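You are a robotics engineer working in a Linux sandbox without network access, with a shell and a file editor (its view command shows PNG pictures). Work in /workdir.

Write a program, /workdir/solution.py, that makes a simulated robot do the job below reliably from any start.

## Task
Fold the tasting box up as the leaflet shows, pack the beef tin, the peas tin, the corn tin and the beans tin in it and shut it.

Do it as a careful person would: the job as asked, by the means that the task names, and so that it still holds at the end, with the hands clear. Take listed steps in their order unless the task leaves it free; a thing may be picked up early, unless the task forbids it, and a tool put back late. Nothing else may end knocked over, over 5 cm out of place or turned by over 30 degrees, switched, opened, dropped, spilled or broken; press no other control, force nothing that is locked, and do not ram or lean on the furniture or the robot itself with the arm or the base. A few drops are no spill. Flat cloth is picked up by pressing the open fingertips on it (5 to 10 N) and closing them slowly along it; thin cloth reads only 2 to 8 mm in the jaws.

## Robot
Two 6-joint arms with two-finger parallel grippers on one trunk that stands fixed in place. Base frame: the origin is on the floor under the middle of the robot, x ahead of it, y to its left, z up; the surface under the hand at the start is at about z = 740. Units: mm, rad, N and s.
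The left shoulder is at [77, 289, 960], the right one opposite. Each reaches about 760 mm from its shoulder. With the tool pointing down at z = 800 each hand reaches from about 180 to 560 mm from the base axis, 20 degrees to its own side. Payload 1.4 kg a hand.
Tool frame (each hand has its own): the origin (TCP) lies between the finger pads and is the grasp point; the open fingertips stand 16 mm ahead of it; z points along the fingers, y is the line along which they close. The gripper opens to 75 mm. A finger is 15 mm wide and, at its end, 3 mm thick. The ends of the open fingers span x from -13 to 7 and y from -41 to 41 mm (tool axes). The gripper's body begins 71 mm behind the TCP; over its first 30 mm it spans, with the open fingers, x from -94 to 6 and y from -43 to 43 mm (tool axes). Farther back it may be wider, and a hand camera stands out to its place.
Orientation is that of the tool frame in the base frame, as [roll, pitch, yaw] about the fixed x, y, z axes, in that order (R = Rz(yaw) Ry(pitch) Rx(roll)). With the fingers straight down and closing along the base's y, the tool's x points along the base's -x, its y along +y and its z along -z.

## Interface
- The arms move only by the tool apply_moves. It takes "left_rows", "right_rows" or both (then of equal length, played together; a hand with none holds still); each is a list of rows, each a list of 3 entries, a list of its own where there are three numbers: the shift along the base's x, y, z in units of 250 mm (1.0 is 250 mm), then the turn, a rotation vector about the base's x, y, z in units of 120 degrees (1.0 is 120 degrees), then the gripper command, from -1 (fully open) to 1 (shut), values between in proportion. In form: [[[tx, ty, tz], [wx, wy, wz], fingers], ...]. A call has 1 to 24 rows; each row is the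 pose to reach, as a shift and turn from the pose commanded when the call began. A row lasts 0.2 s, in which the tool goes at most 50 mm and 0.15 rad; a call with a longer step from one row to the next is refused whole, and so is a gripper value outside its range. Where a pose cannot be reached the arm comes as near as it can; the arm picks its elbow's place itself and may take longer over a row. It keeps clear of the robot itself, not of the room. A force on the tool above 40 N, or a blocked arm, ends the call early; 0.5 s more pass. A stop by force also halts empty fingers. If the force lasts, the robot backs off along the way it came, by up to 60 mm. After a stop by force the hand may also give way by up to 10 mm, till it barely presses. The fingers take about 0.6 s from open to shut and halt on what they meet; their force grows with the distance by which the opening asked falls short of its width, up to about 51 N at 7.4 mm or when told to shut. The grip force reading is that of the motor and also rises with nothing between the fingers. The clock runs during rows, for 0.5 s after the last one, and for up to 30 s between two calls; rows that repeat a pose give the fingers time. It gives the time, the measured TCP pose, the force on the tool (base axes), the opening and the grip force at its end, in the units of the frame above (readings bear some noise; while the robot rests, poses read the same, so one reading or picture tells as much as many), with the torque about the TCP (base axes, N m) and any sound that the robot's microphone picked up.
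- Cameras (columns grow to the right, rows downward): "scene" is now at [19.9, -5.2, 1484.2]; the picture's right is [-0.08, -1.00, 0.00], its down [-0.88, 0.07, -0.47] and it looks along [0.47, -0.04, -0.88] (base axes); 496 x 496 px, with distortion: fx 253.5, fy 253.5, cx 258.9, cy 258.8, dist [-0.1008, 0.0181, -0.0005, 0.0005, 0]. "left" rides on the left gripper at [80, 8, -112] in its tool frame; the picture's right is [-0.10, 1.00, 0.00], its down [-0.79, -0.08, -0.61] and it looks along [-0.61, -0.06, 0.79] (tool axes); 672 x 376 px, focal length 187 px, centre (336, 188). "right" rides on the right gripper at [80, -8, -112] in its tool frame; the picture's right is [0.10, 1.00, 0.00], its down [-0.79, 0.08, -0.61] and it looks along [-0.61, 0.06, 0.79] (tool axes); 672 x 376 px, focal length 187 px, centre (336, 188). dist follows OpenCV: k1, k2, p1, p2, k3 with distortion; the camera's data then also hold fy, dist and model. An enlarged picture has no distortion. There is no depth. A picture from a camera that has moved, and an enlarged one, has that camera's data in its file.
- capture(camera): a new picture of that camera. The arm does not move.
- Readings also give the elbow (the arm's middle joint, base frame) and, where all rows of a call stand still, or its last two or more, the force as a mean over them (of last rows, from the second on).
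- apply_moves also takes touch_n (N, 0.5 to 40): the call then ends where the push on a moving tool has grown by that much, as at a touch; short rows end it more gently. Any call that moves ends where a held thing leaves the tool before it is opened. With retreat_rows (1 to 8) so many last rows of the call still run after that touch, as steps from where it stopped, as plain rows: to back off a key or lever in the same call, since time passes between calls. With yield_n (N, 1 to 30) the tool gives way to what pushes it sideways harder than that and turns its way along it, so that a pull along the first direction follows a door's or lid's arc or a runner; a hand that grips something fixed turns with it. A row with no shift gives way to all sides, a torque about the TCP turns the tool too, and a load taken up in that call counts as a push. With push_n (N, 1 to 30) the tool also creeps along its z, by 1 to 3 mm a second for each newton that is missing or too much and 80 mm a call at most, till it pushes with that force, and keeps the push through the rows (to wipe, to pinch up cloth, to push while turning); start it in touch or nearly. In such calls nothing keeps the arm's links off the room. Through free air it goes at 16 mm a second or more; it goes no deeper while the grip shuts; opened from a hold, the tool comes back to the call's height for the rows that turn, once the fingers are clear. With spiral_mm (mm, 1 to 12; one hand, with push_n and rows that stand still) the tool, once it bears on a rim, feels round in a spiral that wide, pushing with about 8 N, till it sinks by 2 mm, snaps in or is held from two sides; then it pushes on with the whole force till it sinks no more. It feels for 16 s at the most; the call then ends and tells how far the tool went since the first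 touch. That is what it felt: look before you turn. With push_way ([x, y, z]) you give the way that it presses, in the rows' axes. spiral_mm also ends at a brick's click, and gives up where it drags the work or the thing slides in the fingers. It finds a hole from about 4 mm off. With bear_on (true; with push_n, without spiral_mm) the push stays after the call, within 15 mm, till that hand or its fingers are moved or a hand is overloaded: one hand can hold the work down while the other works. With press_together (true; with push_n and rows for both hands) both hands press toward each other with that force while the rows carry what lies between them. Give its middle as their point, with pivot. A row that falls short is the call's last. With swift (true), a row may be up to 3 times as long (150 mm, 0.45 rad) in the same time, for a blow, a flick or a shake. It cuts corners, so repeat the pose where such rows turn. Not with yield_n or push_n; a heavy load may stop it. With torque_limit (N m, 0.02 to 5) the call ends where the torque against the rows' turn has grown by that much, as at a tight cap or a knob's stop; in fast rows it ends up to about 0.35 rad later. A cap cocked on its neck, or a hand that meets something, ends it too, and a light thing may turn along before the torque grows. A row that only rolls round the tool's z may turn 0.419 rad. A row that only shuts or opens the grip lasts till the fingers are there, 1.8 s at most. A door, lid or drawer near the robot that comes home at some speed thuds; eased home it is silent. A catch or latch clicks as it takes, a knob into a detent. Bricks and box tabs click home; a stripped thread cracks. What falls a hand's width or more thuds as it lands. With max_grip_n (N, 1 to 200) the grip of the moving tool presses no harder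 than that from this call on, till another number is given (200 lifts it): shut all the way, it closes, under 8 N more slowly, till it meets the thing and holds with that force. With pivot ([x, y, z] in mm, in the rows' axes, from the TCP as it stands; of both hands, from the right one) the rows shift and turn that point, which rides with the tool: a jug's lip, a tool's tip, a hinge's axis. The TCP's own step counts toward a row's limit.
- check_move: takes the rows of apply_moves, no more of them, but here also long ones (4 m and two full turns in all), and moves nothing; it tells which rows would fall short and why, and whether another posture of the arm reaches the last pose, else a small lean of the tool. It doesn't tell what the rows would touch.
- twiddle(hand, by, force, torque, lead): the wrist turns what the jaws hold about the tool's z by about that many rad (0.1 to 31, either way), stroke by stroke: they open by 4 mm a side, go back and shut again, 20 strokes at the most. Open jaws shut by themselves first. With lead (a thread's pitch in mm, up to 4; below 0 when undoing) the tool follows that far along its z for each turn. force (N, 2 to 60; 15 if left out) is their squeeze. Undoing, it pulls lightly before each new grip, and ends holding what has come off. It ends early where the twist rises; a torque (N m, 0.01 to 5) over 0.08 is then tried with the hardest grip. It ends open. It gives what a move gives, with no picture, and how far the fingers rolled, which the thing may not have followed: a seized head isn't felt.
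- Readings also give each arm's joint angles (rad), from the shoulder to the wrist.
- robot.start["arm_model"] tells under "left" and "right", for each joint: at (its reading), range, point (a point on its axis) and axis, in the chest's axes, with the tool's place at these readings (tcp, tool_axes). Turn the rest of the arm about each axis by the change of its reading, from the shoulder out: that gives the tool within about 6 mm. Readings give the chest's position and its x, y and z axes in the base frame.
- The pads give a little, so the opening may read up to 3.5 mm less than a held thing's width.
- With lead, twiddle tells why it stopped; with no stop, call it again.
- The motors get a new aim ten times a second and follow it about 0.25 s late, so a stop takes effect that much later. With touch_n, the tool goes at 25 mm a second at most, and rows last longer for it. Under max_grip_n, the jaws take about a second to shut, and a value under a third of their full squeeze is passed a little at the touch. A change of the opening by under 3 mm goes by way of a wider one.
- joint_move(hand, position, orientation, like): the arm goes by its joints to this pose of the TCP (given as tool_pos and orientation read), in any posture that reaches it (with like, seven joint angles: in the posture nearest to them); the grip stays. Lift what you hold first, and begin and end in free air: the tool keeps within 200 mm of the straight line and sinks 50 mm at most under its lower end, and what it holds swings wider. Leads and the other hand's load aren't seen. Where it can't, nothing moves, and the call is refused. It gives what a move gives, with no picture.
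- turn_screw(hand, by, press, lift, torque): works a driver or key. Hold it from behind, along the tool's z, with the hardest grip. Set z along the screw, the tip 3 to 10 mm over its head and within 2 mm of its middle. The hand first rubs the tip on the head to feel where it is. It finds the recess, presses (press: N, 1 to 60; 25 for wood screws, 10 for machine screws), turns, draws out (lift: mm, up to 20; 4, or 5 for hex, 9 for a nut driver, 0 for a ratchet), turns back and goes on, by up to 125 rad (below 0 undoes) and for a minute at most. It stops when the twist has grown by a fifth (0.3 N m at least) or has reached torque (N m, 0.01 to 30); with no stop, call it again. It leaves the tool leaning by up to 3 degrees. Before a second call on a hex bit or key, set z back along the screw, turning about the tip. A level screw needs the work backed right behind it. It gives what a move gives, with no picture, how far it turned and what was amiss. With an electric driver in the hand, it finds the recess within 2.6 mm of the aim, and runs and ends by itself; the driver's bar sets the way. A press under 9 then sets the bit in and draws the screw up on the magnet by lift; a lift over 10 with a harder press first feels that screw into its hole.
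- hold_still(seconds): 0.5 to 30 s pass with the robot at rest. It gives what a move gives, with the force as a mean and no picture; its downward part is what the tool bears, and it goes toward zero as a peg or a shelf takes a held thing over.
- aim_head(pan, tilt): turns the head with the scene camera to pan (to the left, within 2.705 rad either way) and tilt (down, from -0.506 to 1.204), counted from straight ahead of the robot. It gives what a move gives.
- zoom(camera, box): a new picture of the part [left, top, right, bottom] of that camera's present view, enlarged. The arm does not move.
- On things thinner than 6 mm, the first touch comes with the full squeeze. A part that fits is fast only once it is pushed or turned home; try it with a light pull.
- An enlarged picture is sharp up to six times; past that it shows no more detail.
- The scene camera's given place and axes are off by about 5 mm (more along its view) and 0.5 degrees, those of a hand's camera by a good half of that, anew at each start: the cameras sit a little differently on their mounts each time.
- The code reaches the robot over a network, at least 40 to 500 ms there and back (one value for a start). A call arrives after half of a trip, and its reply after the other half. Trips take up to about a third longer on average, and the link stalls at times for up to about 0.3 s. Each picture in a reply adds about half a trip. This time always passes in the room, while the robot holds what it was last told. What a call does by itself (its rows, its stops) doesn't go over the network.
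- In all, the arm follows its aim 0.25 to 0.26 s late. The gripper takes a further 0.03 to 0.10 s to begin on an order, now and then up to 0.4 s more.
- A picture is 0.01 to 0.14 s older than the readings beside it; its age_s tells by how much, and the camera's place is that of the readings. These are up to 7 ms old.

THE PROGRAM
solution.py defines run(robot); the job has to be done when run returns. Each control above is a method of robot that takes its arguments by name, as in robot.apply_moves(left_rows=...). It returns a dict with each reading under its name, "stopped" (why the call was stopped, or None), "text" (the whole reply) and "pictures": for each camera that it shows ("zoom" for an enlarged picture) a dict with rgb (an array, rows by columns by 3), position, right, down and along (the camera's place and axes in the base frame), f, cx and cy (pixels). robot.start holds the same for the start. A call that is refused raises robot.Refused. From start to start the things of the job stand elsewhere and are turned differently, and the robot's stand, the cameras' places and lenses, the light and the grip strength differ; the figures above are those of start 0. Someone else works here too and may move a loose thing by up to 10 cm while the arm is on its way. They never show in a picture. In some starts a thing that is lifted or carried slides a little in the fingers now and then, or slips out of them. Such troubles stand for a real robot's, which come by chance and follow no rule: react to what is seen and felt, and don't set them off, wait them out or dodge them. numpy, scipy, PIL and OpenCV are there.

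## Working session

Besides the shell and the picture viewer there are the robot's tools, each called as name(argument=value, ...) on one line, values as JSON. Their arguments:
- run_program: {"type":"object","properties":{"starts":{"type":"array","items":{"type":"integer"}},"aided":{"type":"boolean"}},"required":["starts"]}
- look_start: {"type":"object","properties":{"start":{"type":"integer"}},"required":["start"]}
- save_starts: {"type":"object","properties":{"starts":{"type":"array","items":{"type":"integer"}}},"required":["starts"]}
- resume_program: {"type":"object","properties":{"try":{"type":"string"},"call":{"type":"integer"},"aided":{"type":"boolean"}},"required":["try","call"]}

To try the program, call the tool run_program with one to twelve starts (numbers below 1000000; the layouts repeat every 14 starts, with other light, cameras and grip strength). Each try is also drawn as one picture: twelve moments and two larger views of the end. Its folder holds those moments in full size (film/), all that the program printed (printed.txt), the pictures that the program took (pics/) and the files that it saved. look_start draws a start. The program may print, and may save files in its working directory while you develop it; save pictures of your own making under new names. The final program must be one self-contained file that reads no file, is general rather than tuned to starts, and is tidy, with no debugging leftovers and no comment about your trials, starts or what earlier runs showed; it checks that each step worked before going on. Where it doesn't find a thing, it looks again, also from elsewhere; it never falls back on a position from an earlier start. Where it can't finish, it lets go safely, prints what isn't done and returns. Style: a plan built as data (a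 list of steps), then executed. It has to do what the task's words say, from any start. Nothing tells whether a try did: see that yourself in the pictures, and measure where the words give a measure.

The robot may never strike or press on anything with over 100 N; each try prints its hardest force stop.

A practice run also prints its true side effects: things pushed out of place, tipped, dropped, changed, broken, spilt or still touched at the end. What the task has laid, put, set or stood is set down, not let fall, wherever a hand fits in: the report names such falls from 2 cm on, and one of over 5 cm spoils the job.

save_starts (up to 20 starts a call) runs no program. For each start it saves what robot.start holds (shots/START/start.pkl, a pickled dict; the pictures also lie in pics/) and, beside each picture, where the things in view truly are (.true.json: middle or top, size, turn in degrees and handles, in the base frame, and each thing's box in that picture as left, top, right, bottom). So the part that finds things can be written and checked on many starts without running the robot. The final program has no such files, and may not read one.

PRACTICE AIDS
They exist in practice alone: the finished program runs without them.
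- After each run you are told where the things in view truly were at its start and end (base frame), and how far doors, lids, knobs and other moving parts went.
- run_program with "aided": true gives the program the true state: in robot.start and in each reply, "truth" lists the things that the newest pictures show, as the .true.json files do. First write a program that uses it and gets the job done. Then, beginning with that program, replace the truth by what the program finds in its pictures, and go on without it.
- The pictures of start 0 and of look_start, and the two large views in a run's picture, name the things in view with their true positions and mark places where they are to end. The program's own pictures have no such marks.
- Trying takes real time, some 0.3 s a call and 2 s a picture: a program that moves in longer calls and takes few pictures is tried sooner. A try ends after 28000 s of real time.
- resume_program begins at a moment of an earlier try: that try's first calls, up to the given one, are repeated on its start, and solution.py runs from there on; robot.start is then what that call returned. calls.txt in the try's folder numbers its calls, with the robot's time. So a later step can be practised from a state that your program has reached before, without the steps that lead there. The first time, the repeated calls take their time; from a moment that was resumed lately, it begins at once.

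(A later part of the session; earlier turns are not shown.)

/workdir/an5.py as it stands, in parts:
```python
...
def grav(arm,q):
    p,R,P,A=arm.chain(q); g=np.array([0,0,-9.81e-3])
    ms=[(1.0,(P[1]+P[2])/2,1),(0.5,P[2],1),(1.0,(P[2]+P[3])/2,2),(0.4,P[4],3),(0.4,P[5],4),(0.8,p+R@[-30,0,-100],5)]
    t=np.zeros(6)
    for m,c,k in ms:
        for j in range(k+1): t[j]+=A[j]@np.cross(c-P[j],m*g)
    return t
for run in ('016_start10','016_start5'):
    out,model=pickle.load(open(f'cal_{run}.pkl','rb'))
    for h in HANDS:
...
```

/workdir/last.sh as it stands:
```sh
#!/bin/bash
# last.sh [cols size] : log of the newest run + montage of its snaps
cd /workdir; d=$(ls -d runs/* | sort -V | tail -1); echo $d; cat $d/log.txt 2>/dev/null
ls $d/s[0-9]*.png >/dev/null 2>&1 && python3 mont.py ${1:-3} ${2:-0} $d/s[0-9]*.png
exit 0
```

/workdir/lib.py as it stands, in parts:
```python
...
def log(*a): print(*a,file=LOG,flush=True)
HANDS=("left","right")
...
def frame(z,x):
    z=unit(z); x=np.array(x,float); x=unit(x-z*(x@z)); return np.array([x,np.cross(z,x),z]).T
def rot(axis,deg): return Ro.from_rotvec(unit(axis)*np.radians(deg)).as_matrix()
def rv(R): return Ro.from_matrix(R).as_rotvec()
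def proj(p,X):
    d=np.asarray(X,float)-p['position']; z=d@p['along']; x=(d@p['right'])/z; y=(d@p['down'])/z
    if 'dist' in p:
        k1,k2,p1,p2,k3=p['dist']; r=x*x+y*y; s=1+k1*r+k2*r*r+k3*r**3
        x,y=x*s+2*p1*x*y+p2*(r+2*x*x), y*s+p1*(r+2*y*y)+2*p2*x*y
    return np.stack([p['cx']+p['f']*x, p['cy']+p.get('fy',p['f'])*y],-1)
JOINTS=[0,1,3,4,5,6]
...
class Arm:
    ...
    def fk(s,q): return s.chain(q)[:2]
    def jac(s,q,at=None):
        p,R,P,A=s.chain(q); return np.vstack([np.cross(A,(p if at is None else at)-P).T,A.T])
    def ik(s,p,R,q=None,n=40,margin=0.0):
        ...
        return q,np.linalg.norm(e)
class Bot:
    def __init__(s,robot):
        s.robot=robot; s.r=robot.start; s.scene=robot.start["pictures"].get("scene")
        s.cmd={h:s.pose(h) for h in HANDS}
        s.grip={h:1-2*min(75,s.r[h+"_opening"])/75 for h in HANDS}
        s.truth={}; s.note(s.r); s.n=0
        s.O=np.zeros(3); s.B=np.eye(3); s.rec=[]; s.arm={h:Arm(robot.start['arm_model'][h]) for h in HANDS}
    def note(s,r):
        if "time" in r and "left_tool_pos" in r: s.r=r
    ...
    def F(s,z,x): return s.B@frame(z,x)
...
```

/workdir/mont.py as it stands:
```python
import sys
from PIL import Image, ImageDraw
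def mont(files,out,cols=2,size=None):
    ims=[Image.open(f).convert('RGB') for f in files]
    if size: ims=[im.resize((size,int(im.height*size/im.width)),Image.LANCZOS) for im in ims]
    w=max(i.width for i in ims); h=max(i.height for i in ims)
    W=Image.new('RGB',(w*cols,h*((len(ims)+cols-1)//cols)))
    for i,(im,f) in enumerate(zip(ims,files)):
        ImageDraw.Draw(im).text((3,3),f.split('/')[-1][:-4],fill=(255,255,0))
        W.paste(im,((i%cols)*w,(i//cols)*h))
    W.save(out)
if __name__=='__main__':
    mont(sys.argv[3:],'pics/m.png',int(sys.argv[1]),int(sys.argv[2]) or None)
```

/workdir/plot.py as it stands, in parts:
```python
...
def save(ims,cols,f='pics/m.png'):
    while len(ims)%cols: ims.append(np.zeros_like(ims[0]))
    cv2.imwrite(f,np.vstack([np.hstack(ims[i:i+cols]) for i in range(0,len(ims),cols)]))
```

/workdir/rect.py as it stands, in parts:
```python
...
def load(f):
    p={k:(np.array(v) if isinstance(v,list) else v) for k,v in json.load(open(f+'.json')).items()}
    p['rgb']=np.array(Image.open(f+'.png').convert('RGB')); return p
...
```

```bash
cd /workdir && cat > an8.py <<'EOF'
exec(open('an5.py').read().split("for run in")[0])
out,model=pickle.load(open('cal_016_start10.pkl','rb'))
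for h in HANDS:
    arm=Arm(model[h]); E=[e for e in out if e['h']==h]
    print(h)
    for e in E:
        r=e['r']; q=np.array(r[h+'_joint angles'])[JOINTS]; R=Ro.from_euler('xyz',r[h+'_orientation']).as_matrix(); tip=r[h+'_tool_pos']+R@[0,0,16]
        D=Ro.from_rotvec(e['x'][3:]/100).as_matrix(); true=e['q']['position']+D@(tip-e['p']['position'])
        dq=np.linalg.solve(arm.jac(q,tip),np.r_[true-tip,e['x'][3:]/100])
        print(np.degrees(dq),' g',grav(arm,q)[1:],' q',q,e['n'],'%.2f'%e['res'])
EOF
python3 an8.py
```

```text
left
[ 0.65  0.56 -0.79  1.55  2.52  0.62]  g [10.38  4.54  0.67  0.32 -0.04]  q [0.28 0.68 1.86 0.28 1.21 1.4 ] 159 0.04
[ 0.09  1.56 -1.33  1.38  2.18  0.09]  g [ 7.79  4.87  0.58 -0.02 -0.03]  q [0.77 0.32 2.09 0.5  1.76 1.78] 247 0.05
[ 0.22  0.61 -0.36  0.53  1.96  0.33]  g [11.07  4.95  0.06  0.13  0.  ]  q [0.25 0.72 1.44 1.01 1.52 1.19] 189 0.04
[ 0.59  0.97 -1.33  1.93  2.62  0.68]  g [11.94  5.58  0.78  0.16 -0.04]  q [0.41 0.75 1.45 0.55 1.46 1.1 ] 154 0.05
[ 1.06  1.55 -3.13  2.98  3.32  0.81]  g [11.13  4.54  0.27  0.4  -0.05]  q [0.36 0.78 1.63 0.61 1.03 0.84] 156 0.43
[ 0.76  1.27 -2.22  2.55  3.04  0.47]  g [ 9.66  4.24  0.49  0.38 -0.05]  q [0.43 0.62 1.96 0.32 1.07 0.86] 169 0.07
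[ 0.22  1.06 -1.01  0.59  2.51  0.52]  g [ 9.36  4.45 -0.08  0.29 -0.02]  q [0.54 0.56 1.77 0.9  1.23 0.79] 190 0.06
[ 0.51  0.72 -0.92  0.96  2.16  0.68]  g [11.92  4.51  0.1   0.46 -0.07]  q [0.2  0.92 1.45 0.74 0.85 0.36] 154 0.03
[ 0.04  1.6  -1.5   0.97  1.62 -0.26]  g [11.11  4.64  0.07  0.38 -0.06]  q [0.41 0.77 1.54 0.83 1.01 0.3 ] 190 0.08
[-0.14  1.36 -1.28  1.09  1.67 -0.32]  g [11.15  4.69  0.1   0.32 -0.05]  q [0.48 0.77 1.53 0.81 1.11 0.29] 188 0.04
[ 0.11  1.71 -0.84 -0.43  0.87  0.09]  g [11.45  4.49 -0.12  0.27 -0.04]  q [0.18 0.84 1.45 0.95 1.16 0.08] 155 0.04
[ 0.32  0.78 -0.7   1.08  1.81 -0.01]  g [ 8.95  4.56  0.82 -0.17  0.03]  q [0.61 0.49 2.09 0.12 1.87 0.05] 188 0.31
[ 0.69  0.55 -0.66  1.24  2.22  0.23]  g [ 8.23  4.23  1.19  0.22 -0.05]  q [ 0.24  0.44  2.31 -0.33  1.17  0.27] 207 0.16
[ 0.62  1.27 -1.23  0.49  1.54  0.46]  g [12.99  5.16  0.18  0.38 -0.06]  q [ 0.16  1.    1.1   0.96  0.89 -0.36] 179 0.09
[-0.29  1.48 -1.26  1.02  1.34 -0.43]  g [ 9.21  5.2   0.8   0.09 -0.01]  q [ 0.54  0.45  1.93  0.34  1.39 -0.12] 235 0.13
[ 0.61  1.39 -0.61  0.02  1.95  0.58]  g [ 6.88  5.14  0.74  0.16 -0.02]  q [ 0.27  0.19  2.18  0.38  1.26 -0.3 ] 280 0.02
[-0.09  1.47 -1.12  0.64  1.66 -0.25]  g [ 7.02  4.71  0.62 -0.08  0.02]  q [ 0.72  0.25  2.23  0.35  1.63 -0.45] 295 0.30
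[-0.26  1.89 -2.54  1.55  2.47 -0.03]  g [12.15  4.41 -0.49  0.05 -0.02]  q [ 0.85  0.98  1.17  1.29  1.46 -0.19] 206 0.28
[ 0.26  1.56 -1.13  0.69  1.99  0.07]  g [ 7.23  4.47  0.45  0.36 -0.05]  q [ 0.49  0.3   2.19  0.41  0.91 -0.36] 285 0.15
[ 0.24  1.41 -1.26  1.02  1.94  0.2 ]  g [ 7.77  5.27  1.17 -0.01  0.04]  q [ 0.63  0.27  2.2   0.01  1.48 -0.72] 209 0.03
[ 0.29  2.16 -0.86 -0.22  1.93  0.2 ]  g [3.4  5.18 1.13 0.08 0.04]  q [ 0.59 -0.19  2.68  0.04  1.29 -1.04] 236 0.05
[ 0.1   1.69 -1.46  1.    1.94 -0.16]  g [ 7.54  4.93  0.84 -0.05  0.03]  q [ 0.82  0.28  2.19  0.24  1.52 -0.86] 191 0.03
[ 0.36  0.87 -0.84  0.82  2.08  0.57]  g [11.45  5.24  0.5   0.06  0.02]  q [ 0.53  0.73  1.5   0.7   1.32 -1.36] 212 0.07
[ 0.27  0.63 -0.1  -0.05  1.91  0.56]  g [11.04  4.91  0.14  0.16 -0.01]  q [ 0.57  0.72  1.5   0.92  1.16 -1.35] 175 0.20
[-0.6   1.4  -0.62 -0.05  1.69 -0.73]  g [ 5.72  4.34  0.2  -0.32  0.02]  q [ 1.02  0.15  2.31  0.63  1.92 -1.1 ] 234 0.05
[ 0.17  0.97 -0.12 -0.12  1.64  0.19]  g [ 7.61  4.7   1.05 -0.08  0.06]  q [ 0.77  0.32  2.29  0.    1.54 -1.44] 167 0.08
right
[ 0.88 -0.37 -0.45  1.45  2.35  2.17]  g [13.26  5.36  0.55  0.36 -0.04]  q [0.36 1.01 1.19 0.67 1.13 1.16] 142 0.10
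[ 0.97  0.25 -1.14  1.37  1.99  2.1 ]  g [ 8.54  4.93  0.58  0.08 -0.03]  q [0.54 0.4  1.99 0.51 1.61 1.54] 213 0.08
[ 1.02 -0.69 -0.02  1.2   2.46  2.31]  g [12.48  5.18  0.66  0.41 -0.06]  q [0.4  0.9  1.43 0.47 1.01 1.13] 147 0.04
[ 1.43  0.28 -1.49  2.17  2.54  2.12]  g [ 7.43  4.98  1.19  0.01 -0.06]  q [ 0.83  0.27  2.3  -0.05  1.72  1.5 ] 228 0.06
[ 1.22 -1.45  0.77  1.01  2.79  2.58]  g [ 9.12  4.7   1.17  0.27 -0.08]  q [ 0.26  0.49  2.14 -0.18  1.16  1.  ] 165 0.34
[ 1.2   0.23 -1.07  1.58  2.21  2.14]  g [10.47  5.37  1.   -0.01 -0.05]  q [0.79 0.58 1.8  0.25 1.75 1.28] 199 0.36
[ 1.79 -0.22 -1.55  2.8   3.27  2.56]  g [ 7.18  5.22  0.96  0.08 -0.04]  q [0.66 0.21 2.21 0.22 1.56 0.93] 201 0.05
[ 0.79 -0.92  1.26  0.01  1.71  1.86]  g [11.61  5.66  1.14  0.2  -0.06]  q [0.54 0.69 1.63 0.16 1.28 0.73] 164 0.32
[ 0.77 -0.92  1.09  0.26  1.84  1.92]  g [11.5   5.54  0.82  0.31 -0.06]  q [0.52 0.69 1.55 0.43 1.1  0.49] 186 0.08
[ 1.73 -1.28  0.78  1.11  2.75  2.86]  g [ 7.58  5.06  0.98 -0.03 -0.02]  q [0.62 0.27 2.21 0.13 1.72 0.58] 188 0.23
[ 0.55 -0.36 -0.29  0.87  1.84  1.85]  g [ 7.36  4.81  0.45  0.28 -0.05]  q [0.51 0.28 2.11 0.52 1.18 0.37] 217 0.36
[ 0.49 -0.25 -0.18  0.75  1.67  1.78]  g [ 8.07  4.55  0.64  0.29 -0.05]  q [0.5  0.39 2.14 0.26 1.14 0.36] 243 0.03
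[ 0.06 -1.25  2.04 -0.66  0.77  1.32]  g [13.41  5.58  0.44  0.05 -0.01]  q [0.73 1.   0.96 0.96 1.5  0.08] 197 0.15
[ 0.26 -0.54  0.97 -0.19  1.43  1.64]  g [12.5   5.2   0.07  0.17 -0.03]  q [ 0.45  0.9   1.07  1.16  1.27 -0.2 ] 237 0.02
[-0.03  0.12  0.04  0.3   1.15  1.52]  g [ 6.52  4.38  1.02  0.16 -0.02]  q [ 0.48  0.23  2.45 -0.12  1.26 -0.07] 258 0.04
[ 0.24 -0.46  0.2   0.47  1.33  1.55]  g [8.53 4.81 0.47 0.   0.  ]  q [ 0.79  0.41  1.98  0.52  1.54 -0.16] 262 0.31
[ 0.18 -1.02  1.82 -0.39  1.39  1.61]  g [13.11  5.64  0.48  0.15 -0.02]  q [ 0.51  0.93  1.    0.97  1.26 -0.48] 241 0.34
[ 0.18 -0.27  0.44  0.43  1.14  1.26]  g [ 9.16  4.99  0.94  0.07 -0.  ]  q [ 0.86  0.46  2.03  0.13  1.4  -0.28] 235 0.25
[ 0.13 -0.37  0.68  0.16  1.01  1.78]  g [ 9.34  5.39  1.05 -0.12  0.05]  q [ 0.6   0.44  1.96  0.18  1.65 -0.96] 277 0.33
[ 0.13  0.01 -0.22  1.07  1.54  1.09]  g [11.13  4.8   0.29  0.29 -0.03]  q [ 0.47  0.75  1.58  0.69  0.99 -0.92] 289 0.30
[ 0.37 -0.62  0.87  0.33  1.63  1.55]  g [13.77  5.35  0.16  0.13 -0.01]  q [ 0.57  1.13  0.75  1.24  1.22 -1.13] 283 0.31
[ 0.01  0.39 -0.01  0.3   1.24  1.54]  g [6.62 4.21 1.15 0.11 0.06]  q [ 0.52  0.26  2.49 -0.22  1.2  -1.38] 224 0.04
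[ 0.22 -0.12  0.23  0.33  1.01  1.44]  g [ 8.97  4.51  1.21 -0.17  0.07]  q [ 0.98  0.5   2.2  -0.23  1.75 -1.16] 146 0.19
[-0.05 -0.1   0.48  0.2   1.06  1.66]  g [ 9.05  4.96  1.24 -0.09  0.07]  q [ 0.7   0.45  2.13 -0.12  1.58 -1.32] 254 0.32
[ 0.1  -1.27  1.84 -0.9   1.32  1.43]  g [13.    4.92 -0.09 -0.17 -0.01]  q [ 0.87  1.05  1.03  1.18  1.67 -1.3 ] 153 0.08
[-0.05 -0.27 -0.2   0.8   0.98  1.2 ]  g [ 7.02  4.84  0.54 -0.24  0.03]  q [ 0.86  0.24  2.17  0.51  1.78 -1.46] 226 0.05
```

```bash
cd /workdir && cat > mkcal.py <<'EOF'
exec(open('an5.py').read().split("for run in")[0])
res={}
for run in ('016_start10','016_start5'):
    out,model=pickle.load(open(f'cal_{run}.pkl','rb')); res[run]={'model':{h:{k:np.array(v).tolist() for k,v in model[h].items()} for h in HANDS}}
    for h in HANDS:
        arm=Arm(model[h]); E=[e for e in out if e['h']==h]; M=[];y=[]; w=np.array([1,1,1,150,150,150])
        for e in E:
            r=e['r']; q=np.array(r[h+'_joint angles'])[JOINTS]; R=Ro.from_euler('xyz',r[h+'_orientation']).as_matrix(); tip=r[h+'_tool_pos']+R@[0,0,16]
            D=Ro.from_rotvec(e['x'][3:]/100).as_matrix(); true=e['q']['position']+D@(tip-e['p']['position'])
            y.append(np.r_[true-tip,e['x'][3:]/100]*w); J=arm.jac(q,tip)
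            M.append(np.hstack([J*0.02,np.block([[R*2.5,np.zeros((3,3))],[np.zeros((3,3)),R*0.005]])])*w[:,None])
        M=np.vstack(M); y=np.concatenate(y); x=np.linalg.solve(M.T@M+2*np.eye(12),M.T@y)
        res[run][h]=np.round(x[:6]*0.02,5).tolist(); print(run,h,np.degrees(x[:6]*.02),x[6:9]*2.5,np.degrees(x[9:]*.005))
open('cal10.py','w').write('CAL='+repr(res['016_start10'])+'\n')
EOF
python3 mkcal.py; cat cal10.py | cut -c1-1500; sed -n 1,12p runs/015_start10/calls.txt
```

```text
016_start10 left [ 0.17  0.84 -0.79  0.89  1.85  0.13] [-0.39  0.08  1.68] [-0.13 -0.06 -0.01]
016_start10 right [ 0.48  0.58 -0.74  0.75  1.5   1.62] [ 2.86  1.21 -3.21] [ 0.12 -0.29  0.09]
016_start5 left [-0.35  0.81 -0.28  0.64 -0.12  1.85] [ 0.8  -2.91  1.44] [ 0.09 -0.06 -0.09]
016_start5 right [ 0.62 -0.51  1.2  -1.88  0.94  0.88] [1.26 3.21 1.45] [-0.04 -0.13  0.02]
CAL={'model': {'left': {'at': [0.46775, 0.15202, 0.0, 1.53065, 1.45211, 1.57708, 0.45658], 'range': [[-2.58309, 3.01942], [-1.53589, 2.05949], [0.0, 0.0], [0.03491, 3.05433], [-1.53589, 1.53589], [0.03491, 3.10669], [-2.05949, 2.05949]], 'point': [[60.0, 300.0, -40.9], [77.8, 291.0, 0.0], [77.8, 291.0, 0.0], [113.5, 272.9, 261.0], [336.8, 160.2, 293.2], [372.5, 142.1, 219.5], [337.6, 160.0, 184.0]], 'axis': [[0.0, 0.0, -1.0], [0.4508, 0.8926, 0.0], [0.0, 0.0, 0.0], [0.4508, 0.8926, 0.0], [0.4508, 0.8926, 0.0], [0.8926, -0.4508, 0.0069], [-0.009, -0.0025, 1.0]], 'slides': [False, False, False, False, False, False, False], 'tcp': [294.8, 160.9, 52.6], 'tool_axes': [[-0.9999, 0.011, -0.009], [0.011, 0.9999, 0.0026], [0.009, 0.0025, -1.0]]}, 'right': {'at': [0.38764, 0.39183, 0.0, 1.46014, 1.28247, 1.56242, 0.37909], 'range': [[-2.58309, 3.01942], [-1.53589, 2.05949], [0.0, 0.0], [0.03491, 3.05433], [-1.53589, 1.53589],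 [0.03491, 3.10669], [-2.05949, 2.05949]], 'point': [[60.0, -300.0, -40.9], [78.5, -292.4, 0.0], [78.5, -292.4, 0.0], [171.8, -254.3, 244.0], [405.2, -159.1, 233.7], [442.2, -144.0, 160.0], [405.8, -158.5, 124.4]], 'axis': [[0.0, 0.0, 1.0], [-0.378, 0.9258, 0.0], [0.0, 0.0, 0.0], [-0.378, 0.9258, 0.0], [-0.378, 0.9258, 0.0], [-0.9258, -0.378, -0.0073], [0.0036, 0.0105, -0.9999]], 'slides': [False, False, False, False, False, False, False], 'tcp': [362.3, -157.5, -6.8], 'tool_axes': [[-1.0, -0.0084, -0.0037], [-0.0085, 0.9999, 0.0105], [0.0036, 0.0105, -0.9999]]}}, 
1 1.9 s apply_moves
2 3.3 s apply_moves
3 4.7 s apply_moves
4 6.0 s apply_moves
5 8.2 s apply_moves
6 9.2 s apply_moves
7 10.2 s apply_moves
8 12.0 s apply_moves
9 14.2 s apply_moves
10 15.1 s apply_moves
11 15.9 s apply_moves
12 16.9 s apply_moves
```

```bash
cd /workdir && python3 - <<'EOF'
s=open('lib.py').read()
head=s[:s.index('class Bot:')]
open('lib2.py','w').write(head+'''
SIDE={"left":-1,"right":1}; OTHER={"left":"right","right":"left"}
def way(h,tip,z,x,op=0,f=None):
    """box-frame way point given for the right hand, mirrored for the left; f: direction in which the finger lies whose inner face is at tip"""
    m=np.array([SIDE[h],1,1.]); R=frame(m*z,m*x); p=m*tip
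    if f is not None: p=p-R[:,1]*np.sign(R[:,1]@(m*f))*op/2
    return p,R,op
class Bot:
    def __init__(s,robot):
        s.robot=robot; s.r=robot.start; s.scene=None
        s.arm={h:Arm(CAL['model'][h]) for h in HANDS}; s.off={h:np.array(CAL[h]) for h in HANDS}
        s.truth={}; s.note(s.r); s.n=0; s.O=np.zeros(3); s.B=np.eye(3); s.rec=[]
        s.cmd={}; s.aim={}; s.op={h:min(75,s.r[h+"_opening"]) for h in HANDS}
        for h in HANDS: s.sync(h)
    def sync(s,h): s.cmd[h]=s.read(h); s.aim[h]=s.true(h)
    def note(s,r):
        if "time" in r and "left_tool_pos" in r: s.r=r
        for t in r.get("truth",[]) or []: s.truth[t["name"].replace("tasting box ","")]=t
        s.seen=[t["name"].replace("tasting box ","") for t in r.get("truth",[]) or []]
        return r
    def boxframe(s):
        b=s.truth["tasting box"]; s.O=np.array([b["centre"][0],b["centre"][1],740.]); s.B=rot([0,0,1],b["yaw"])
    def W(s,*a): return s.O+s.B@np.array(a,float).ravel()
    def loc(s,p): return s.B.T@(p-s.O)
    def q(s,h): return np.array(s.r[h+"_joint angles"])[JOINTS]
    def read(s,h): return np.array(s.r[h+"_tool_pos"],float), Ro.from_euler('xyz',s.r[h+"_orientation"]).as_matrix()
    def true(s,h):
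        """true tip and axes, base frame"""
        p,R=s.read(h); q=s.q(h); p0,R0=s.arm[h].fk(q); p1,R1=s.arm[h].fk(q+s.off[h]); R=R1@R0.T@R
        return p+p1-p0+16*R[:,2],R
    def toread(s,h,tip,R,q):
        p=tip-16*R[:,2]; q,err=s.arm[h].ik(p,R,q); p0,R0=s.arm[h].fk(q); p1,R1=s.arm[h].fk(q-s.off[h])
        return p+p1-p0,R1@R0.T@R,q,err
    def angles(s):
        ab=lambda n:''.join(w[0] for w in n.split()).upper() if n not in("lid",) else "LID"
        b=s.truth.get("tasting box")
        return " ".join("%s=%.0f"%(ab(n),t["now"]) for n,t in sorted(s.truth.items()) if "now" in t and n in s.seen and abs(t["now"])>0.6 and (not s.only or ab(n) in s.only))+(" box%s y%.0f t%s"%(s.loc(np.array(b["centre"])).round().astype(int),b["yaw"],b["tilt"]) if b else "")
    only=None
    def show(s,tag,hands=()):
        o="[%d] %s:"%(s.n,tag); I=lambda a:str(np.round(a).astype(int).tolist()).replace(" ","")
        for h in ([hands] if isinstance(hands,str) else hands):
            p,R=s.true(h); o+=" %s p%s e%s F%s o%.0f"%(h[0],I(s.loc(p)),I(s.B.T@(p-s.aim[h][0])),I(s.B.T@np.array(s.r[h+"_force"])),s.r[h+"_opening"])
        log(o,"|",s.angles(),("STOP "+str(s.r["stopped"])[8:70]) if s.r.get("stopped") else "", s.r.get("sound","") )
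    def call(s,name,**kw):
        s.n+=1
        return s.note(getattr(s.robot,name)(**kw))
    def go(s,h=None,w=None,step=40,turn=0.13,rest=0,base=False,ways=None,**kw):
        ways=ways or {h:w}
        ways={h:[(t[0],t[1],t[2]) if base else (s.W(t[0]),s.B@t[1],t[2]) for t in (w if isinstance(w,list) else [w])] for h,w in ways.items()}
        n=max(len(w) for w in ways.values()); cur={h:(*s.aim[h],s.op[h]) for h in ways}; rows={h:[] for h in ways}
        for i in range(n):
            nxt={h:w[min(i,len(w)-1)] for h,w in ways.items()}
            m=max(max(np.linalg.norm(nxt[h][0]-cur[h][0])/step,np.linalg.norm(rv(nxt[h][1]@cur[h][1].T))/turn) for h in ways)
            m=max(1,int(np.ceil(m-1e-6)))
            for h in ways:
                (p0,R0,g0),(p1,R1,g1)=cur[h],nxt[h]; w=rv(R1@R0.T)
                for k in range(1,m+1): rows[h].append((p0+(p1-p0)*k/m,Ro.from_rotvec(w*k/m).as_matrix()@R0,g0+(g1-g0)*k/m))
            cur=nxt
        rd={}
        for h in ways:
            rows[h]+=[rows[h][-1]]*rest; q=s.q(h); rd[h]=[]; worst=0
            for p,R,g in rows[h]:
                p1,R1,q,err=s.toread(h,p,R,q); rd[h].append((p1,R1,g)); worst=max(worst,err)
            if worst>2: log("   ik",h,"%.0f"%worst,q)
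        for a in range(0,len(rd[h]),24):
            args={h+"_rows":[[((p-s.cmd[h][0])/250).tolist(),(rv(R@s.cmd[h][1].T)/np.radians(120)).tolist(),float(np.clip(1-g/37.5,-1,1))] for p,R,g in rd[h][a:a+24]] for h in ways}
            r=s.call("apply_moves",**args,**kw)
            for h in ways:
                s.cmd[h]=rd[h][a:a+24][-1][:2]; s.aim[h]=rows[h][a:a+24][-1][:2]; s.op[h]=rows[h][a:a+24][-1][2]
            if r["stopped"]:
                for h in ways: s.sync(h)
                s.show("stopped",list(ways)); return r
        return r
    def here(s,h,d=(0,0,0),op=None): return s.loc(s.aim[h][0])+np.array(d)*[SIDE[h],1,1],s.B.T@s.aim[h][1],s.op[h] if op is None else op
    def resync(s,h):
        p,R=s.cmd[h]; s.call("joint_move",hand=h,position=p.tolist(),orientation=Ro.from_matrix(R).as_euler('xyz').tolist())
    def hold(s,h,u,v,z=(-.5,0,-1),x=(0,-1,0),n=20,op=0):
        s.go(h,[way(h,(u,v,90),z,x,op),way(h,(u,v,6),z,x,op)],rest=1)
        s.go(h,s.here(h),rest=2,push_n=n,push_way=[0,0,-1],bear_on=True); s.sync(h)
    def unhold(s,h):
        s.go(h,s.here(h,(0,0,100))); s.resync(h)
    def look(s):
        s.scene=s.call("capture",camera="scene")["pictures"]["scene"]; s.boxframe()
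    def snap(s,name,at=(0,0,0),half=50,cam="scene"):
        if cam=="scene":
            if s.scene is None: s.look()
            u,v=proj(s.scene,s.W(at)); r=s.call("zoom",camera="scene",box=[int(u-half),int(v-half),int(u+half),int(v+half)]); p=r["pictures"]["zoom"]
        else: p=s.call("capture",camera=cam)["pictures"][cam]
        Image.fromarray((255*(p["rgb"]/255.)**0.7).astype(np.uint8)).save("s%03d_%s.png"%(s.n,name)); return p
    def park(s,hands=HANDS):
        s.go(ways={h:(np.array([330,-SIDE[h]*230,900.]),frame([0,SIDE[h]*.3,-1],[-1,0,0]),s.op[h]) for h in hands},base=True)
''')
EOF
cat > mk.sh <<'EOF'
#!/bin/bash
cd /workdir; cat cal10.py lib2.py "$@" > solution.py; python3 -m py_compile solution.py
EOF
cat > st.py <<'EOF'
def side_up(b,h):
    g=OTHER[h]; name=h+" side"
    b.hold(g,45,0)
    T=lambda u,w:way(h,(u,0,w),(-.25,0,-1),(0,-1,0),75,(1,0,0))
    b.go(h,[T(146,80),T(143,10)])
    for k in range(4):
        b.go(h,[T(143,10),T(143,-5)],step=8,rest=1)
        b.go(h,T(100,-3),step=8); b.show("push",h)
        b.go(h,[T(95,14),T(90,22)],step=25); b.show("up",h)
        b.go(h,[T(100,-3),T(95,-3)],step=12); b.show("dn",h)
        b.go(h,[T(90,20),T(82,32)],step=25); b.show("up",h)
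        if b.truth[name]["now"]>25: break
        b.go(h,T(143,32)); b.show("off",h)
    b.go(h,T(70,34)); b.show("b",h)
    b.go(h,[T(135,34),T(140,80)])
    C=lambda u,w:way(h,(u,0,w),(-.6,0,-.8),(0,-1,0))
    b.go(h,C(150,80),rest=2)
    b.go(h,C(150,18))
    b.go(h,[C(110,20),C(80,33),C(55,28)],step=15,rest=1); b.show("fold",h)
    b.go(h,[C(70,40),C(135,70)]); b.show("off")
    b.unhold(g); b.park(); b.look()
def ears_in(b,h):
    g=OTHER[h]; b.hold(g,45,0)
    al=np.radians(b.truth[h+" side"]["now"]); d=np.array([np.cos(al),0,np.sin(al)]); n=np.array([-np.sin(al),0,np.cos(al)])
    for sv in (-1,1):
        def E(phi,r=38,a=20):
            p=np.array([86.5,70.7*sv,1.5])+a*d+r*(np.cos(np.radians(phi))*np.array([0,sv,0])+np.sin(np.radians(phi))*n)
            return way(h,p,-d,(1,0,0))
        p=E(-55,55); b.go(h,[(p[0]+[0,0,90],p[1],0),(p[0]+[0,0,6],p[1],0)],rest=1); b.show("ear0",h)
        for L in ((-20,10,40),(65,90),(115,140),(155,)):
            b.go(h,[E(f) for f in L],step=15,rest=1); b.show("ear%d"%L[-1],h)
        b.go(h,[E(f) for f in (120,90,60)]); b.go(h,b.here(h,(20,0,80))); b.show("off")
    b.unhold(g); b.park(); b.look()
EOF
cat > e3.py <<'EOF'
def run(robot):
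    b=Bot(robot); b.park(); b.look(); b.show("start")
    for h in ("right","left"): side_up(b,h)
    b.snap("sides"); b.look(); b.show("sides done")
    for h in ("right","left"): ears_in(b,h)
    b.snap("ears"); b.look(); b.show("ears done")
EOF
./mk.sh st.py e3.py
```

```text
(no output)
```

run_program(starts=[10], aided=true)

```text
start 10: the program ran to its end; ended at 149 s after 106 calls; force stops 0; side effects: none; picture: runs/017_start10/film.png
truly, at the start (base frame, mm): tasting box middle [403.0, 40.0, 741.0], turned -86.0 degrees; beef tin middle [214.0, 257.0, 750.0], turned 88.0 degrees; tasting box inside top [405.0, 40.0, 743.0], turned -86.0 degrees; peas tin middle [488.0, 292.0, 750.0], turned 14.0 degrees; corn tin middle [229.0, -272.0, 750.0], turned -59.0 degrees; beans tin middle [345.0, -193.0, 750.0], turned -159.0 degrees; tasting box right front ear middle [311.0, -77.0, 741.0], turned to -0.0 degrees (shut 90.0, open 0.0); tasting box right side middle [410.0, -70.0, 741.0], turned to 0.0 degrees (shut 90.0, open 0.0); tasting box left front ear middle [296.0, 143.0, 741.0], turned to -0.0 degrees (shut 90.0, open 0.0); tasting box right back ear middle [507.0, -63.0, 741.0], turned to 0.0 degrees (shut 90.0, open 0.0); tasting box left side middle [396.0, 150.0, 741.0], turned to 0.0 degrees (shut 90.0, open 0.0); tasting box front wall middle [306.0, 33.0, 741.0], turned to -0.0 degrees (shut 90.0, open 0.0); tasting box wall top middle [279.0, 31.0, 741.0], turned to -0.0 degrees (shut 90.0, open 0.0); tasting box inner wall middle [252.0, 30.0, 741.0], turned to 0.0 degrees (shut 90.0, open 0.0); tasting box back wall middle [501.0, 46.0, 741.0], turned to -0.0 degrees (shut 90.0, open 0.0); tasting box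 left back ear middle [493.0, 156.0, 741.0], turned to 0.0 degrees (shut 90.0, open 0.0)
truly, at the end (base frame, mm): tasting box middle [392.0, 36.0, 741.0], turned -85.0 degrees; beef tin middle [214.0, 257.0, 750.0], turned 88.0 degrees; tasting box inside top [393.0, 36.0, 743.0], turned -85.0 degrees; peas tin middle [488.0, 292.0, 750.0], turned 14.0 degrees; corn tin middle [229.0, -272.0, 750.0], turned -59.0 degrees; beans tin middle [345.0, -193.0, 750.0], turned -159.0 degrees; tasting box left side middle [384.0, 133.0, 762.0], turned to 62.4 degrees (shut 90.0, open 0.0); tasting box left front ear middle [310.0, 101.0, 776.0], turned to 80.2 degrees (shut 90.0, open 0.0); tasting box left back ear middle [460.0, 116.0, 774.0], turned to 81.3 degrees (shut 90.0, open 0.0); tasting box right front ear middle [300.0, -65.0, 764.0], turned to 5.1 degrees (shut 90.0, open 0.0); tasting box right side middle [399.0, -59.0, 764.0], turned to 68.6 degrees (shut 90.0, open 0.0); tasting box front wall middle [294.0, 28.0, 742.0], turned to 0.1 degrees (shut 90.0, open 0.0); tasting box wall top middle [267.0, 26.0, 742.0], turned to -0.4 degrees (shut 90.0, open 0.0); tasting box inner wall middle [241.0, 23.0, 742.0], turned to 0.6 degrees (shut 90.0, open 0.0); tasting box right back ear middle [496.0, -51.0, 763.0], turned to -1.2 degrees (shut 90.0, open 0.0); tasting box back wall middle [489.0, 44.0, 742.0], turned to 0.1 degrees (shut 90.0, open 0.0)
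truly, parts that move: tasting box right front ear turns from 90 (shut) to 0 (open) degrees: -0 at the start, -1.9 to 19.4 on the way, 5.1 at the end; tasting box right side turns from 90 (shut) to 0 (open) degrees: 0 at the start, 0 to 135.5 on the way, 68.6 at the end; tasting box left front ear turns from 90 (shut) to 0 (open) degrees: -0 at the start, -3 to 156 on the way, 80.2 at the end; tasting box right back ear turns from 90 (shut) to 0 (open) degrees: 0 at the start, -1.9 to 14 on the way, -1.2 at the end; tasting box left side turns from 90 (shut) to 0 (open) degrees: 0 at the start, 0 to 136.3 on the way, 62.4 at the end; tasting box front wall turns from 90 (shut) to 0 (open) degrees: -0 at the start, -5.6 to 0.7 on the way, 0.1 at the end; tasting box wall top turns from 90 (shut) to 0 (open) degrees: -0 at the start, -0.6 to 2.1 on the way, -0.4 at the end; tasting box inner wall turns from 90 (shut) to 0 (open) degrees: 0 at the start, 0 to 2.2 on the way, 0.6 at the end
```

```bash
cd /workdir && ./last.sh 2
```

```text
runs/017_start10
[2] start: |  box[0 0 1] y-86 t0  
[7] push: r p[96,-4,4] e[32,-4,-2] F[12,-4,3] o75 |  box[5 0 1] y-86 t0  
[8] up: r p[65,-3,26] e[11,-3,-5] F[-2,0,-2] o75 |  box[5 0 1] y-86 t0  
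[9] dn: r p[62,-3,10] e[4,-3,4] F[3,-4,6] o75 |  box[5 0 1] y-86 t0  
[10] up: r p[46,1,38] e[0,1,-3] F[0,0,-2] o75 |  box[6 0 1] y-86 t0  
[11] off: r p[109,-2,39] e[2,-2,-2] F[0,4,-1] o75 |  box[6 0 1] y-86 t0  
[13] push: r p[97,-4,3] e[33,-4,-3] F[12,-2,6] o75 |  box[6 0 1] y-86 t0  
[14] up: r p[81,-4,21] e[28,-4,-10] F[0,1,-3] o75 | RS=1 box[6 0 1] y-86 t0  
[15] dn: r p[63,-3,10] e[4,-3,4] F[2,-4,7] o75 |  box[6 0 1] y-86 t0  
[16] up: r p[47,1,37] e[1,1,-5] F[0,1,-2] o75 | RS=1 box[6 0 1] y-86 t0  
[17] off: r p[109,-2,39] e[3,-2,-2] F[-1,4,-2] o75 | RS=1 box[7 0 1] y-86 t0  
[19] push: r p[97,-4,3] e[34,-4,-3] F[13,-3,4] o75 | RS=1 box[7 0 1] y-86 t0  
[20] up: r p[94,-4,19] e[40,-4,-12] F[13,3,-3] o75 | RS=20 box[7 0 1] y-86 t0  
[21] dn: r p[97,-4,2] e[38,-4,-4] F[14,-3,5] o75 | RS=1 box[7 0 1] y-86 t0  
[22] up: r p[87,-4,32] e[41,-4,-9] F[11,2,2] o75 | RS=39 box[7 0 1] y-86 t0  
[23] b: r p[65,-4,41] e[31,-4,-2] F[7,-4,2] o75 | RS=75 box[7 0 1] y-86 t0  
[27] fold: r p[72,-3,21] e[17,-3,-7] F[11,-5,4] o0 | RBE=-2 RFE=-2 RS=136 box[7 0 1] y-86 t0  
[28] off: | RBE=-1 RFE=-1 RS=69 box[ 8 -1  1] y-86 t0  
[37] push: l p[-98,-4,1] e[-34,-4,-5] F[-12,-3,2] o75 | RBE=-1 RFE=-1 RS=69 box[-5 -1  1] y-86 t0  
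[38] up: l p[-61,-1,28] e[-8,-1,-3] F[0,0,-2] o75 | RBE=-1 RFE=-1 RS=69 box[-5 -1  1] y-86 t0  
[39] dn: l p[-62,-4,9] e[-4,-4,3] F[-2,-3,6] o75 | RBE=-1 RFE=-1 RS=69 box[-5 -1  1] y-86 t0  
[40] up: l p[-47,1,37] e[-1,1,-5] F[-1,0,-2] o75 | RBE=-1 RFE=-1 RS=69 box[-5 -1  1] y-86 t0  
[41] off: l p[-109,1,39] e[-2,1,-2] F[1,3,-2] o75 | RBE=-1 RFE=-1 RS=69 box[-6 -1  1] y-86 t0  
[43] push: l p[-99,-5,2] e[-35,-5,-5] F[-13,-3,2] o75 | RBE=-1 RFE=-1 RS=69 box[-6 -1  1] y-86 t0  
[44] up: l p[-81,-5,23] e[-28,-5,-8] F[0,0,-3] o75 | LS=4 RBE=-1 RFE=-1 RS=69 box[-6 -1  1] y-86 t0  
[45] dn: l p[-62,-4,9] e[-3,-4,3] F[-3,-4,7] o75 | LS=3 RBE=-1 RFE=-1 RS=69 box[-6 -1  1] y-86 t0  
[46] up: l p[-47,1,38] e[-1,1,-3] F[0,0,-3] o75 | LS=4 RBE=-1 RFE=-1 RS=69 box[-6 -1  1] y-86 t0  
[47] off: l p[-108,-3,39] e[-2,-3,-3] F[0,3,-2] o75 | LS=4 RBE=-1 RFE=-1 RS=69 box[-7 -1  1] y-86 t0  
[49] push: l p[-99,-4,1] e[-36,-4,-5] F[-13,-3,1] o75 | LS=3 RBE=-1 RFE=-1 RS=69 box[-7 -1  1] y-86 t0  
[50] up: l p[-93,-4,21] e[-40,-4,-10] F[-13,1,-1] o75 | LS=29 RBE=-1 RFE=-1 RS=69 box[-7 -1  1] y-86 t0  
[51] dn: l p[-99,-4,1] e[-40,-4,-6] F[-14,0,3] o75 | LS=4 RBE=-1 RFE=-1 RS=69 box[-7 -1  1] y-86 t0  
[52] up: l p[-85,-4,32] e[-40,-4,-9] F[-10,2,1] o75 | LS=46 RBE=-1 RFE=-1 RS=69 box[-7 -1  1] y-86 t0  
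[53] b: l p[-73,-4,39] e[-39,-4,-4] F[-10,0,10] o75 | LS=66 RBE=-1 RFE=-1 RS=69 box[-7 -1  1] y-86 t0  
[57] fold: l p[-75,-6,19] e[-20,-6,-9] F[-12,-3,3] o0 | LBE=-3 LFE=-3 LS=136 RBE=-1 RFE=-1 RS=69 box[-7 -1  1] y-86 t0  
[58] off: | LBE=-1 LFE=-1 LS=69 RBE=-1 RFE=-1 RS=69 box[-8  0  1] y-86 t0  
[64] sides done: | LBE=-1 LFE=-1 LS=69 RBE=-1 RFE=-1 RS=69 box[0 0 1] y-86 t0  
[67] ear0: r p[138,-102,11] e[2,1,1] F[1,0,1] o0 | LBE=-1 LFE=-1 LS=69 RBE=-1 RFE=-1 RS=68 box[ 5 -1  1] y-86 t0  
[68] ear40: r p[88,-108,26] e[17,-8,-3] F[7,-3,-1] o0 | LBE=-1 LFE=-1 LS=69 RBE=-1 RFE=19 RS=96 box[ 6 -1  2] y-86 t0  
[69] ear90: r p[85,-103,30] e[27,-33,-4] F[7,-10,1] o0 | BW=1 FW=-3 IW=1 LBE=-1 LFE=-1 LS=69 RBE=-1 RFE=19 RS=102 WT=1 box[6 0 2] y-86 t1  
[70] ear140: r p[94,-91,29] e[23,-49,0] F[6,-13,6] o0 | BW=1 FW=-3 IW=2 LBE=-1 LFE=-1 LS=69 RBE=-1 RFE=19 RS=103 WT=2 box[10  7  2] y-83 t1  
[71] ear155: r p[99,-91,28] e[20,-55,2] F[5,-13,12] o0 | IW=2 LBE=-1 LFE=-1 LS=69 RBE=-1 RFE=19 RS=96 box[10  7  1] y-83 t0  
[73] off: | FW=1 IW=1 LBE=-1 LFE=-1 LS=69 RBE=-1 RFE=6 RS=69 WT=1 box[10  7  1] y-83 t0  
[74] ear0: r p[138,101,13] e[3,-1,3] F[0,0,2] o0 | FW=1 IW=1 LBE=-1 LFE=-1 LS=69 RBE=-1 RS=69 WT=1 box[10  7  1] y-83 t0  
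[75] ear40: r p[86,109,26] e[14,9,-4] F[6,0,-3] o0 | BW=-1 LBE=-1 LFE=-1 LS=69 LID=1 RBE=14 RS=102 box[10  7  2] y-83 t0  
[76] ear90: r p[81,95,30] e[22,24,-4] F[6,13,-2] o0 | BW=-3 LBE=-1 LFE=-1 LS=69 LID=2 RBE=14 RS=106 box[10 -2  3] y-84 t1  
[77] ear140: r p[84,80,32] e[13,38,3] F[4,12,0] o0 | BW=-2 LBE=-1 LFE=-1 LS=69 LID=2 RBE=14 RS=105 box[  9 -10   2] y-85 t0  
[78] ear155: r p[87,76,32] e[8,40,6] F[2,11,3] o0 | BW=-2 LBE=-1 LFE=-1 LS=69 LID=1 RBE=14 RS=104 box[  9 -11   2] y-85 t0  
[80] off: | LBE=-1 LFE=-1 LS=69 RBE=-1 RS=69 box[  9 -11   1] y-85 t0  
[87] ear0: l p[-137,-104,9] e[-1,-2,-1] F[0,-2,1] o0 | LBE=-1 LFE=-1 LS=69 RBE=-1 RFE=5 RS=69 box[-3 -1  1] y-85 t0  
[88] ear40: l p[-73,-101,29] e[-2,-1,0] F[-3,-2,1] o0 | LBE=-1 LFE=45 LS=92 RBE=-1 RFE=5 RS=69 box[-3 -1  1] y-85 t0  
[89] ear90: l p[-61,-75,34] e[-2,-5,0] F[-2,-4,0] o0 | LBE=-1 LFE=92 LS=89 RBE=-1 RFE=5 RS=69 box[-4 -1  1] y-85 t0  
[90] ear140: l p[-72,-47,29] e[-1,-6,0] F[-2,-2,1] o0 | LBE=-1 LFE=146 LS=70 RBE=-1 RFE=5 RS=69 box[-4 -1  1] y-85 t0  
[91] ear155: l p[-80,-40,26] e[-1,-4,0] F[0,-2,1] o0 | LBE=-1 LFE=156 LS=64 RBE=-1 RFE=5 RS=69 box[-4 -1  1] y-85 t0  
[93] off: | LBE=-1 LFE=80 LS=63 RBE=-1 RFE=5 RS=69 box[-4 -1  1] y-85 t0  
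[94] ear0: l p[-139,100,11] e[-3,-2,1] F[-1,0,1] o0 | LBE=-1 LFE=80 LS=63 RBE=-1 RFE=5 RS=69 box[-5 -1  1] y-85 t0  
[95] ear40: l p[-74,101,27] e[-3,1,-2] F[0,3,-3] o0 | LBE=45 LFE=80 LS=91 RBE=-1 RFE=5 RS=69 box[-5 -1  1] y-85 t0  
[96] ear90: l p[-61,74,32] e[-3,3,-2] F[0,5,-2] o0 | LBE=96 LFE=80 LS=86 RBE=-1 RFE=5 RS=69 box[-5 -1  1] y-85 t0  
[97] ear140: l p[-73,43,28] e[-2,2,-1] F[1,5,-1] o0 | LBE=147 LFE=80 LS=67 RBE=-1 RFE=5 RS=69 box[-5 -1  1] y-85 t0  
[98] ear155: l p[-81,37,24] e[-2,1,-2] F[1,3,-1] o0 | LBE=159 LFE=80 LS=65 RBE=-1 RFE=5 RS=69 box[-6  0  1] y-85 t0  
[100] off: | LBE=81 LFE=80 LS=62 RBE=-1 RFE=5 RS=69 box[-6  0  1] y-85 t0  
[106] ears done: | LBE=81 LFE=80 LS=62 RBE=-1 RFE=5 RS=69 box[0 0 1] y-85 t0  
```

```bash
cd /workdir
cat > e4.py <<'EOF'
def run(robot):
    b=Bot(robot); b.park(); b.look(); h="right"; g="left"
    for tilt,op in ((14,75),(25,75),(35,75),(5,75),(14,0),(22,0)):
        b.look(); b.hold(g,45,0,n=28)
        for dn,pu in ((-3,100),(-9,100),(-9,85),(-6,112)):
            T=lambda u,w:way(h,(u,0,w),(-np.tan(np.radians(tilt)),0,-1),(0,-1,0),op,(1,0,0))
            res=[]
            for k in range(2):
                b.boxframe()
                b.go(h,[T(146,25),T(142,8)]); b.go(h,T(142,dn),step=8)
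                b.go(h,T(pu,dn),step=10); p,R=b.true(h); F=b.B.T@b.r[h+"_force"]; tl=np.degrees(np.arctan2(-(b.B.T@R)[0,2],-R[2,2])); low=b.loc(p+R@[0,-op/2,0])
                b.go(h,T(pu,15),step=25); a=b.truth["right side"]["now"]; p,R=b.true(h); up=b.loc(p+R@[0,-op/2,0])
                res.append("tilt%.0f low(%.0f,%.1f) F(%.0f,%.0f) up(%.0f,%.0f) RS=%.0f"%(tl,low[0],low[2],F[0],F[2],up[0],up[2],a))
                b.go(h,[T(140,15),T(140,30)])
                if b.truth["right side"]["now"]>0.7:
                    b.go(h,[T(125,30),T(125,-6)],step=15); b.go(h,T(125,20))
            log(tilt,op,dn,pu,"|"," ; ".join(res),"rest %.1f"%b.truth["right side"]["now"])
        b.go(h,T(140,60)); b.unhold(g); b.park()
EOF
./mk.sh st.py e4.py
```

```text
(no output)
```

run_program(starts=[10], aided=true)

```text
start 10: the program ran to its end; ended at 339 s after 302 calls; force stops 10, the hardest at 45 N; side effects: none; picture: runs/018_start10/film.png
truly, at the start (base frame, mm): tasting box middle [403.0, 40.0, 741.0], turned -86.0 degrees; beef tin middle [214.0, 257.0, 750.0], turned 88.0 degrees; tasting box inside top [405.0, 40.0, 743.0], turned -86.0 degrees; peas tin middle [488.0, 292.0, 750.0], turned 14.0 degrees; corn tin middle [229.0, -272.0, 750.0], turned -59.0 degrees; beans tin middle [345.0, -193.0, 750.0], turned -159.0 degrees; tasting box right front ear middle [311.0, -77.0, 741.0], turned to -0.0 degrees (shut 90.0, open 0.0); tasting box right side middle [410.0, -70.0, 741.0], turned to 0.0 degrees (shut 90.0, open 0.0); tasting box left front ear middle [296.0, 143.0, 741.0], turned to -0.0 degrees (shut 90.0, open 0.0); tasting box right back ear middle [507.0, -63.0, 741.0], turned to 0.0 degrees (shut 90.0, open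 0.0); tasting box left side middle [396.0, 150.0, 741.0], turned to 0.0 degrees (shut 90.0, open 0.0); tasting box front wall middle [306.0, 33.0, 741.0], turned to -0.0 degrees (shut 90.0, open 0.0); tasting box wall top middle [279.0, 31.0, 741.0], turned to -0.0 degrees (shut 90.0, open 0.0); tasting box inner wall middle [252.0, 30.0, 741.0], turned to 0.0 degrees (shut 90.0, open 0.0); tasting box back wall middle [501.0, 46.0, 741.0], turned to -0.0 degrees (shut 90.0, open 0.0); tasting box left back ear middle [493.0, 156.0, 741.0], turned to 0.0 degrees (shut 90.0, open 0.0)
truly, at the end (base frame, mm): tasting box middle [392.0, 58.0, 742.0], turned -96.0 degrees; beef tin middle [214.0, 257.0, 750.0], turned 88.0 degrees; tasting box inside top [394.0, 58.0, 743.0], turned -96.0 degrees; peas tin middle [488.0, 292.0, 750.0], turned 14.0 degrees; corn tin middle [229.0, -272.0, 750.0], turned -59.0 degrees; beans tin middle [267.0, -171.0, 750.0], turned -162.0 degrees; tasting box left front ear middle [304.0, 178.0, 742.0], turned to 0.2 degrees (shut 90.0, open 0.0); tasting box left side middle [404.0, 168.0, 742.0], turned to 0.4 degrees (shut 90.0, open 0.0); tasting box front wall middle [295.0, 68.0, 742.0], turned to 0.2 degrees (shut 90.0, open 0.0); tasting box wall top middle [268.0, 71.0, 742.0], turned to -0.0 degrees (shut 90.0, open 0.0); tasting box inner wall middle [242.0, 73.0, 742.0], turned to -0.0 degrees (shut 90.0, open 0.0); tasting box right side middle [381.0, -51.0, 742.0], turned to -0.0 degrees (shut 90.0, open 0.0); tasting box left back ear middle [500.0, 158.0, 742.0], turned to 0.1 degrees (shut 90.0, open 0.0); tasting box right front ear middle [282.0, -41.0, 742.0], turned to 0.5 degrees (shut 90.0, open 0.0); tasting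 box right back ear middle [478.0, -61.0, 742.0], turned to 1.2 degrees (shut 90.0, open 0.0); tasting box back wall middle [490.0, 48.0, 742.0], turned to -0.0 degrees (shut 90.0, open 0.0)
truly, parts that move: tasting box right front ear turns from 90 (shut) to 0 (open) degrees: -0 at the start, -0 to 0.7 on the way, 0.5 at the end; tasting box right side turns from 90 (shut) to 0 (open) degrees: 0 at the start, -0.1 to 11.1 on the way, -0 at the end; tasting box left front ear turns from 90 (shut) to 0 (open) degrees: -0 at the start, -0 to 0.2 on the way, 0.2 at the end; tasting box right back ear turns from 90 (shut) to 0 (open) degrees: 0 at the start, 0 to 1.4 on the way, 1.2 at the end; tasting box left side turns from 90 (shut) to 0 (open) degrees: 0 at the start, 0 to 0.4 on the way, 0.4 at the end; tasting box front wall turns from 90 (shut) to 0 (open) degrees: -0 at the start, -0 to 0.3 on the way, 0.2 at the end; tasting box wall top turns from 90 (shut) to 0 (open) degrees: -0 at the start, -0.1 to -0 on the way, -0 at the end; tasting box inner wall turns from 90 (shut) to 0 (open) degrees: 0 at the start, 0 to 0 on the way, -0 at the end
```

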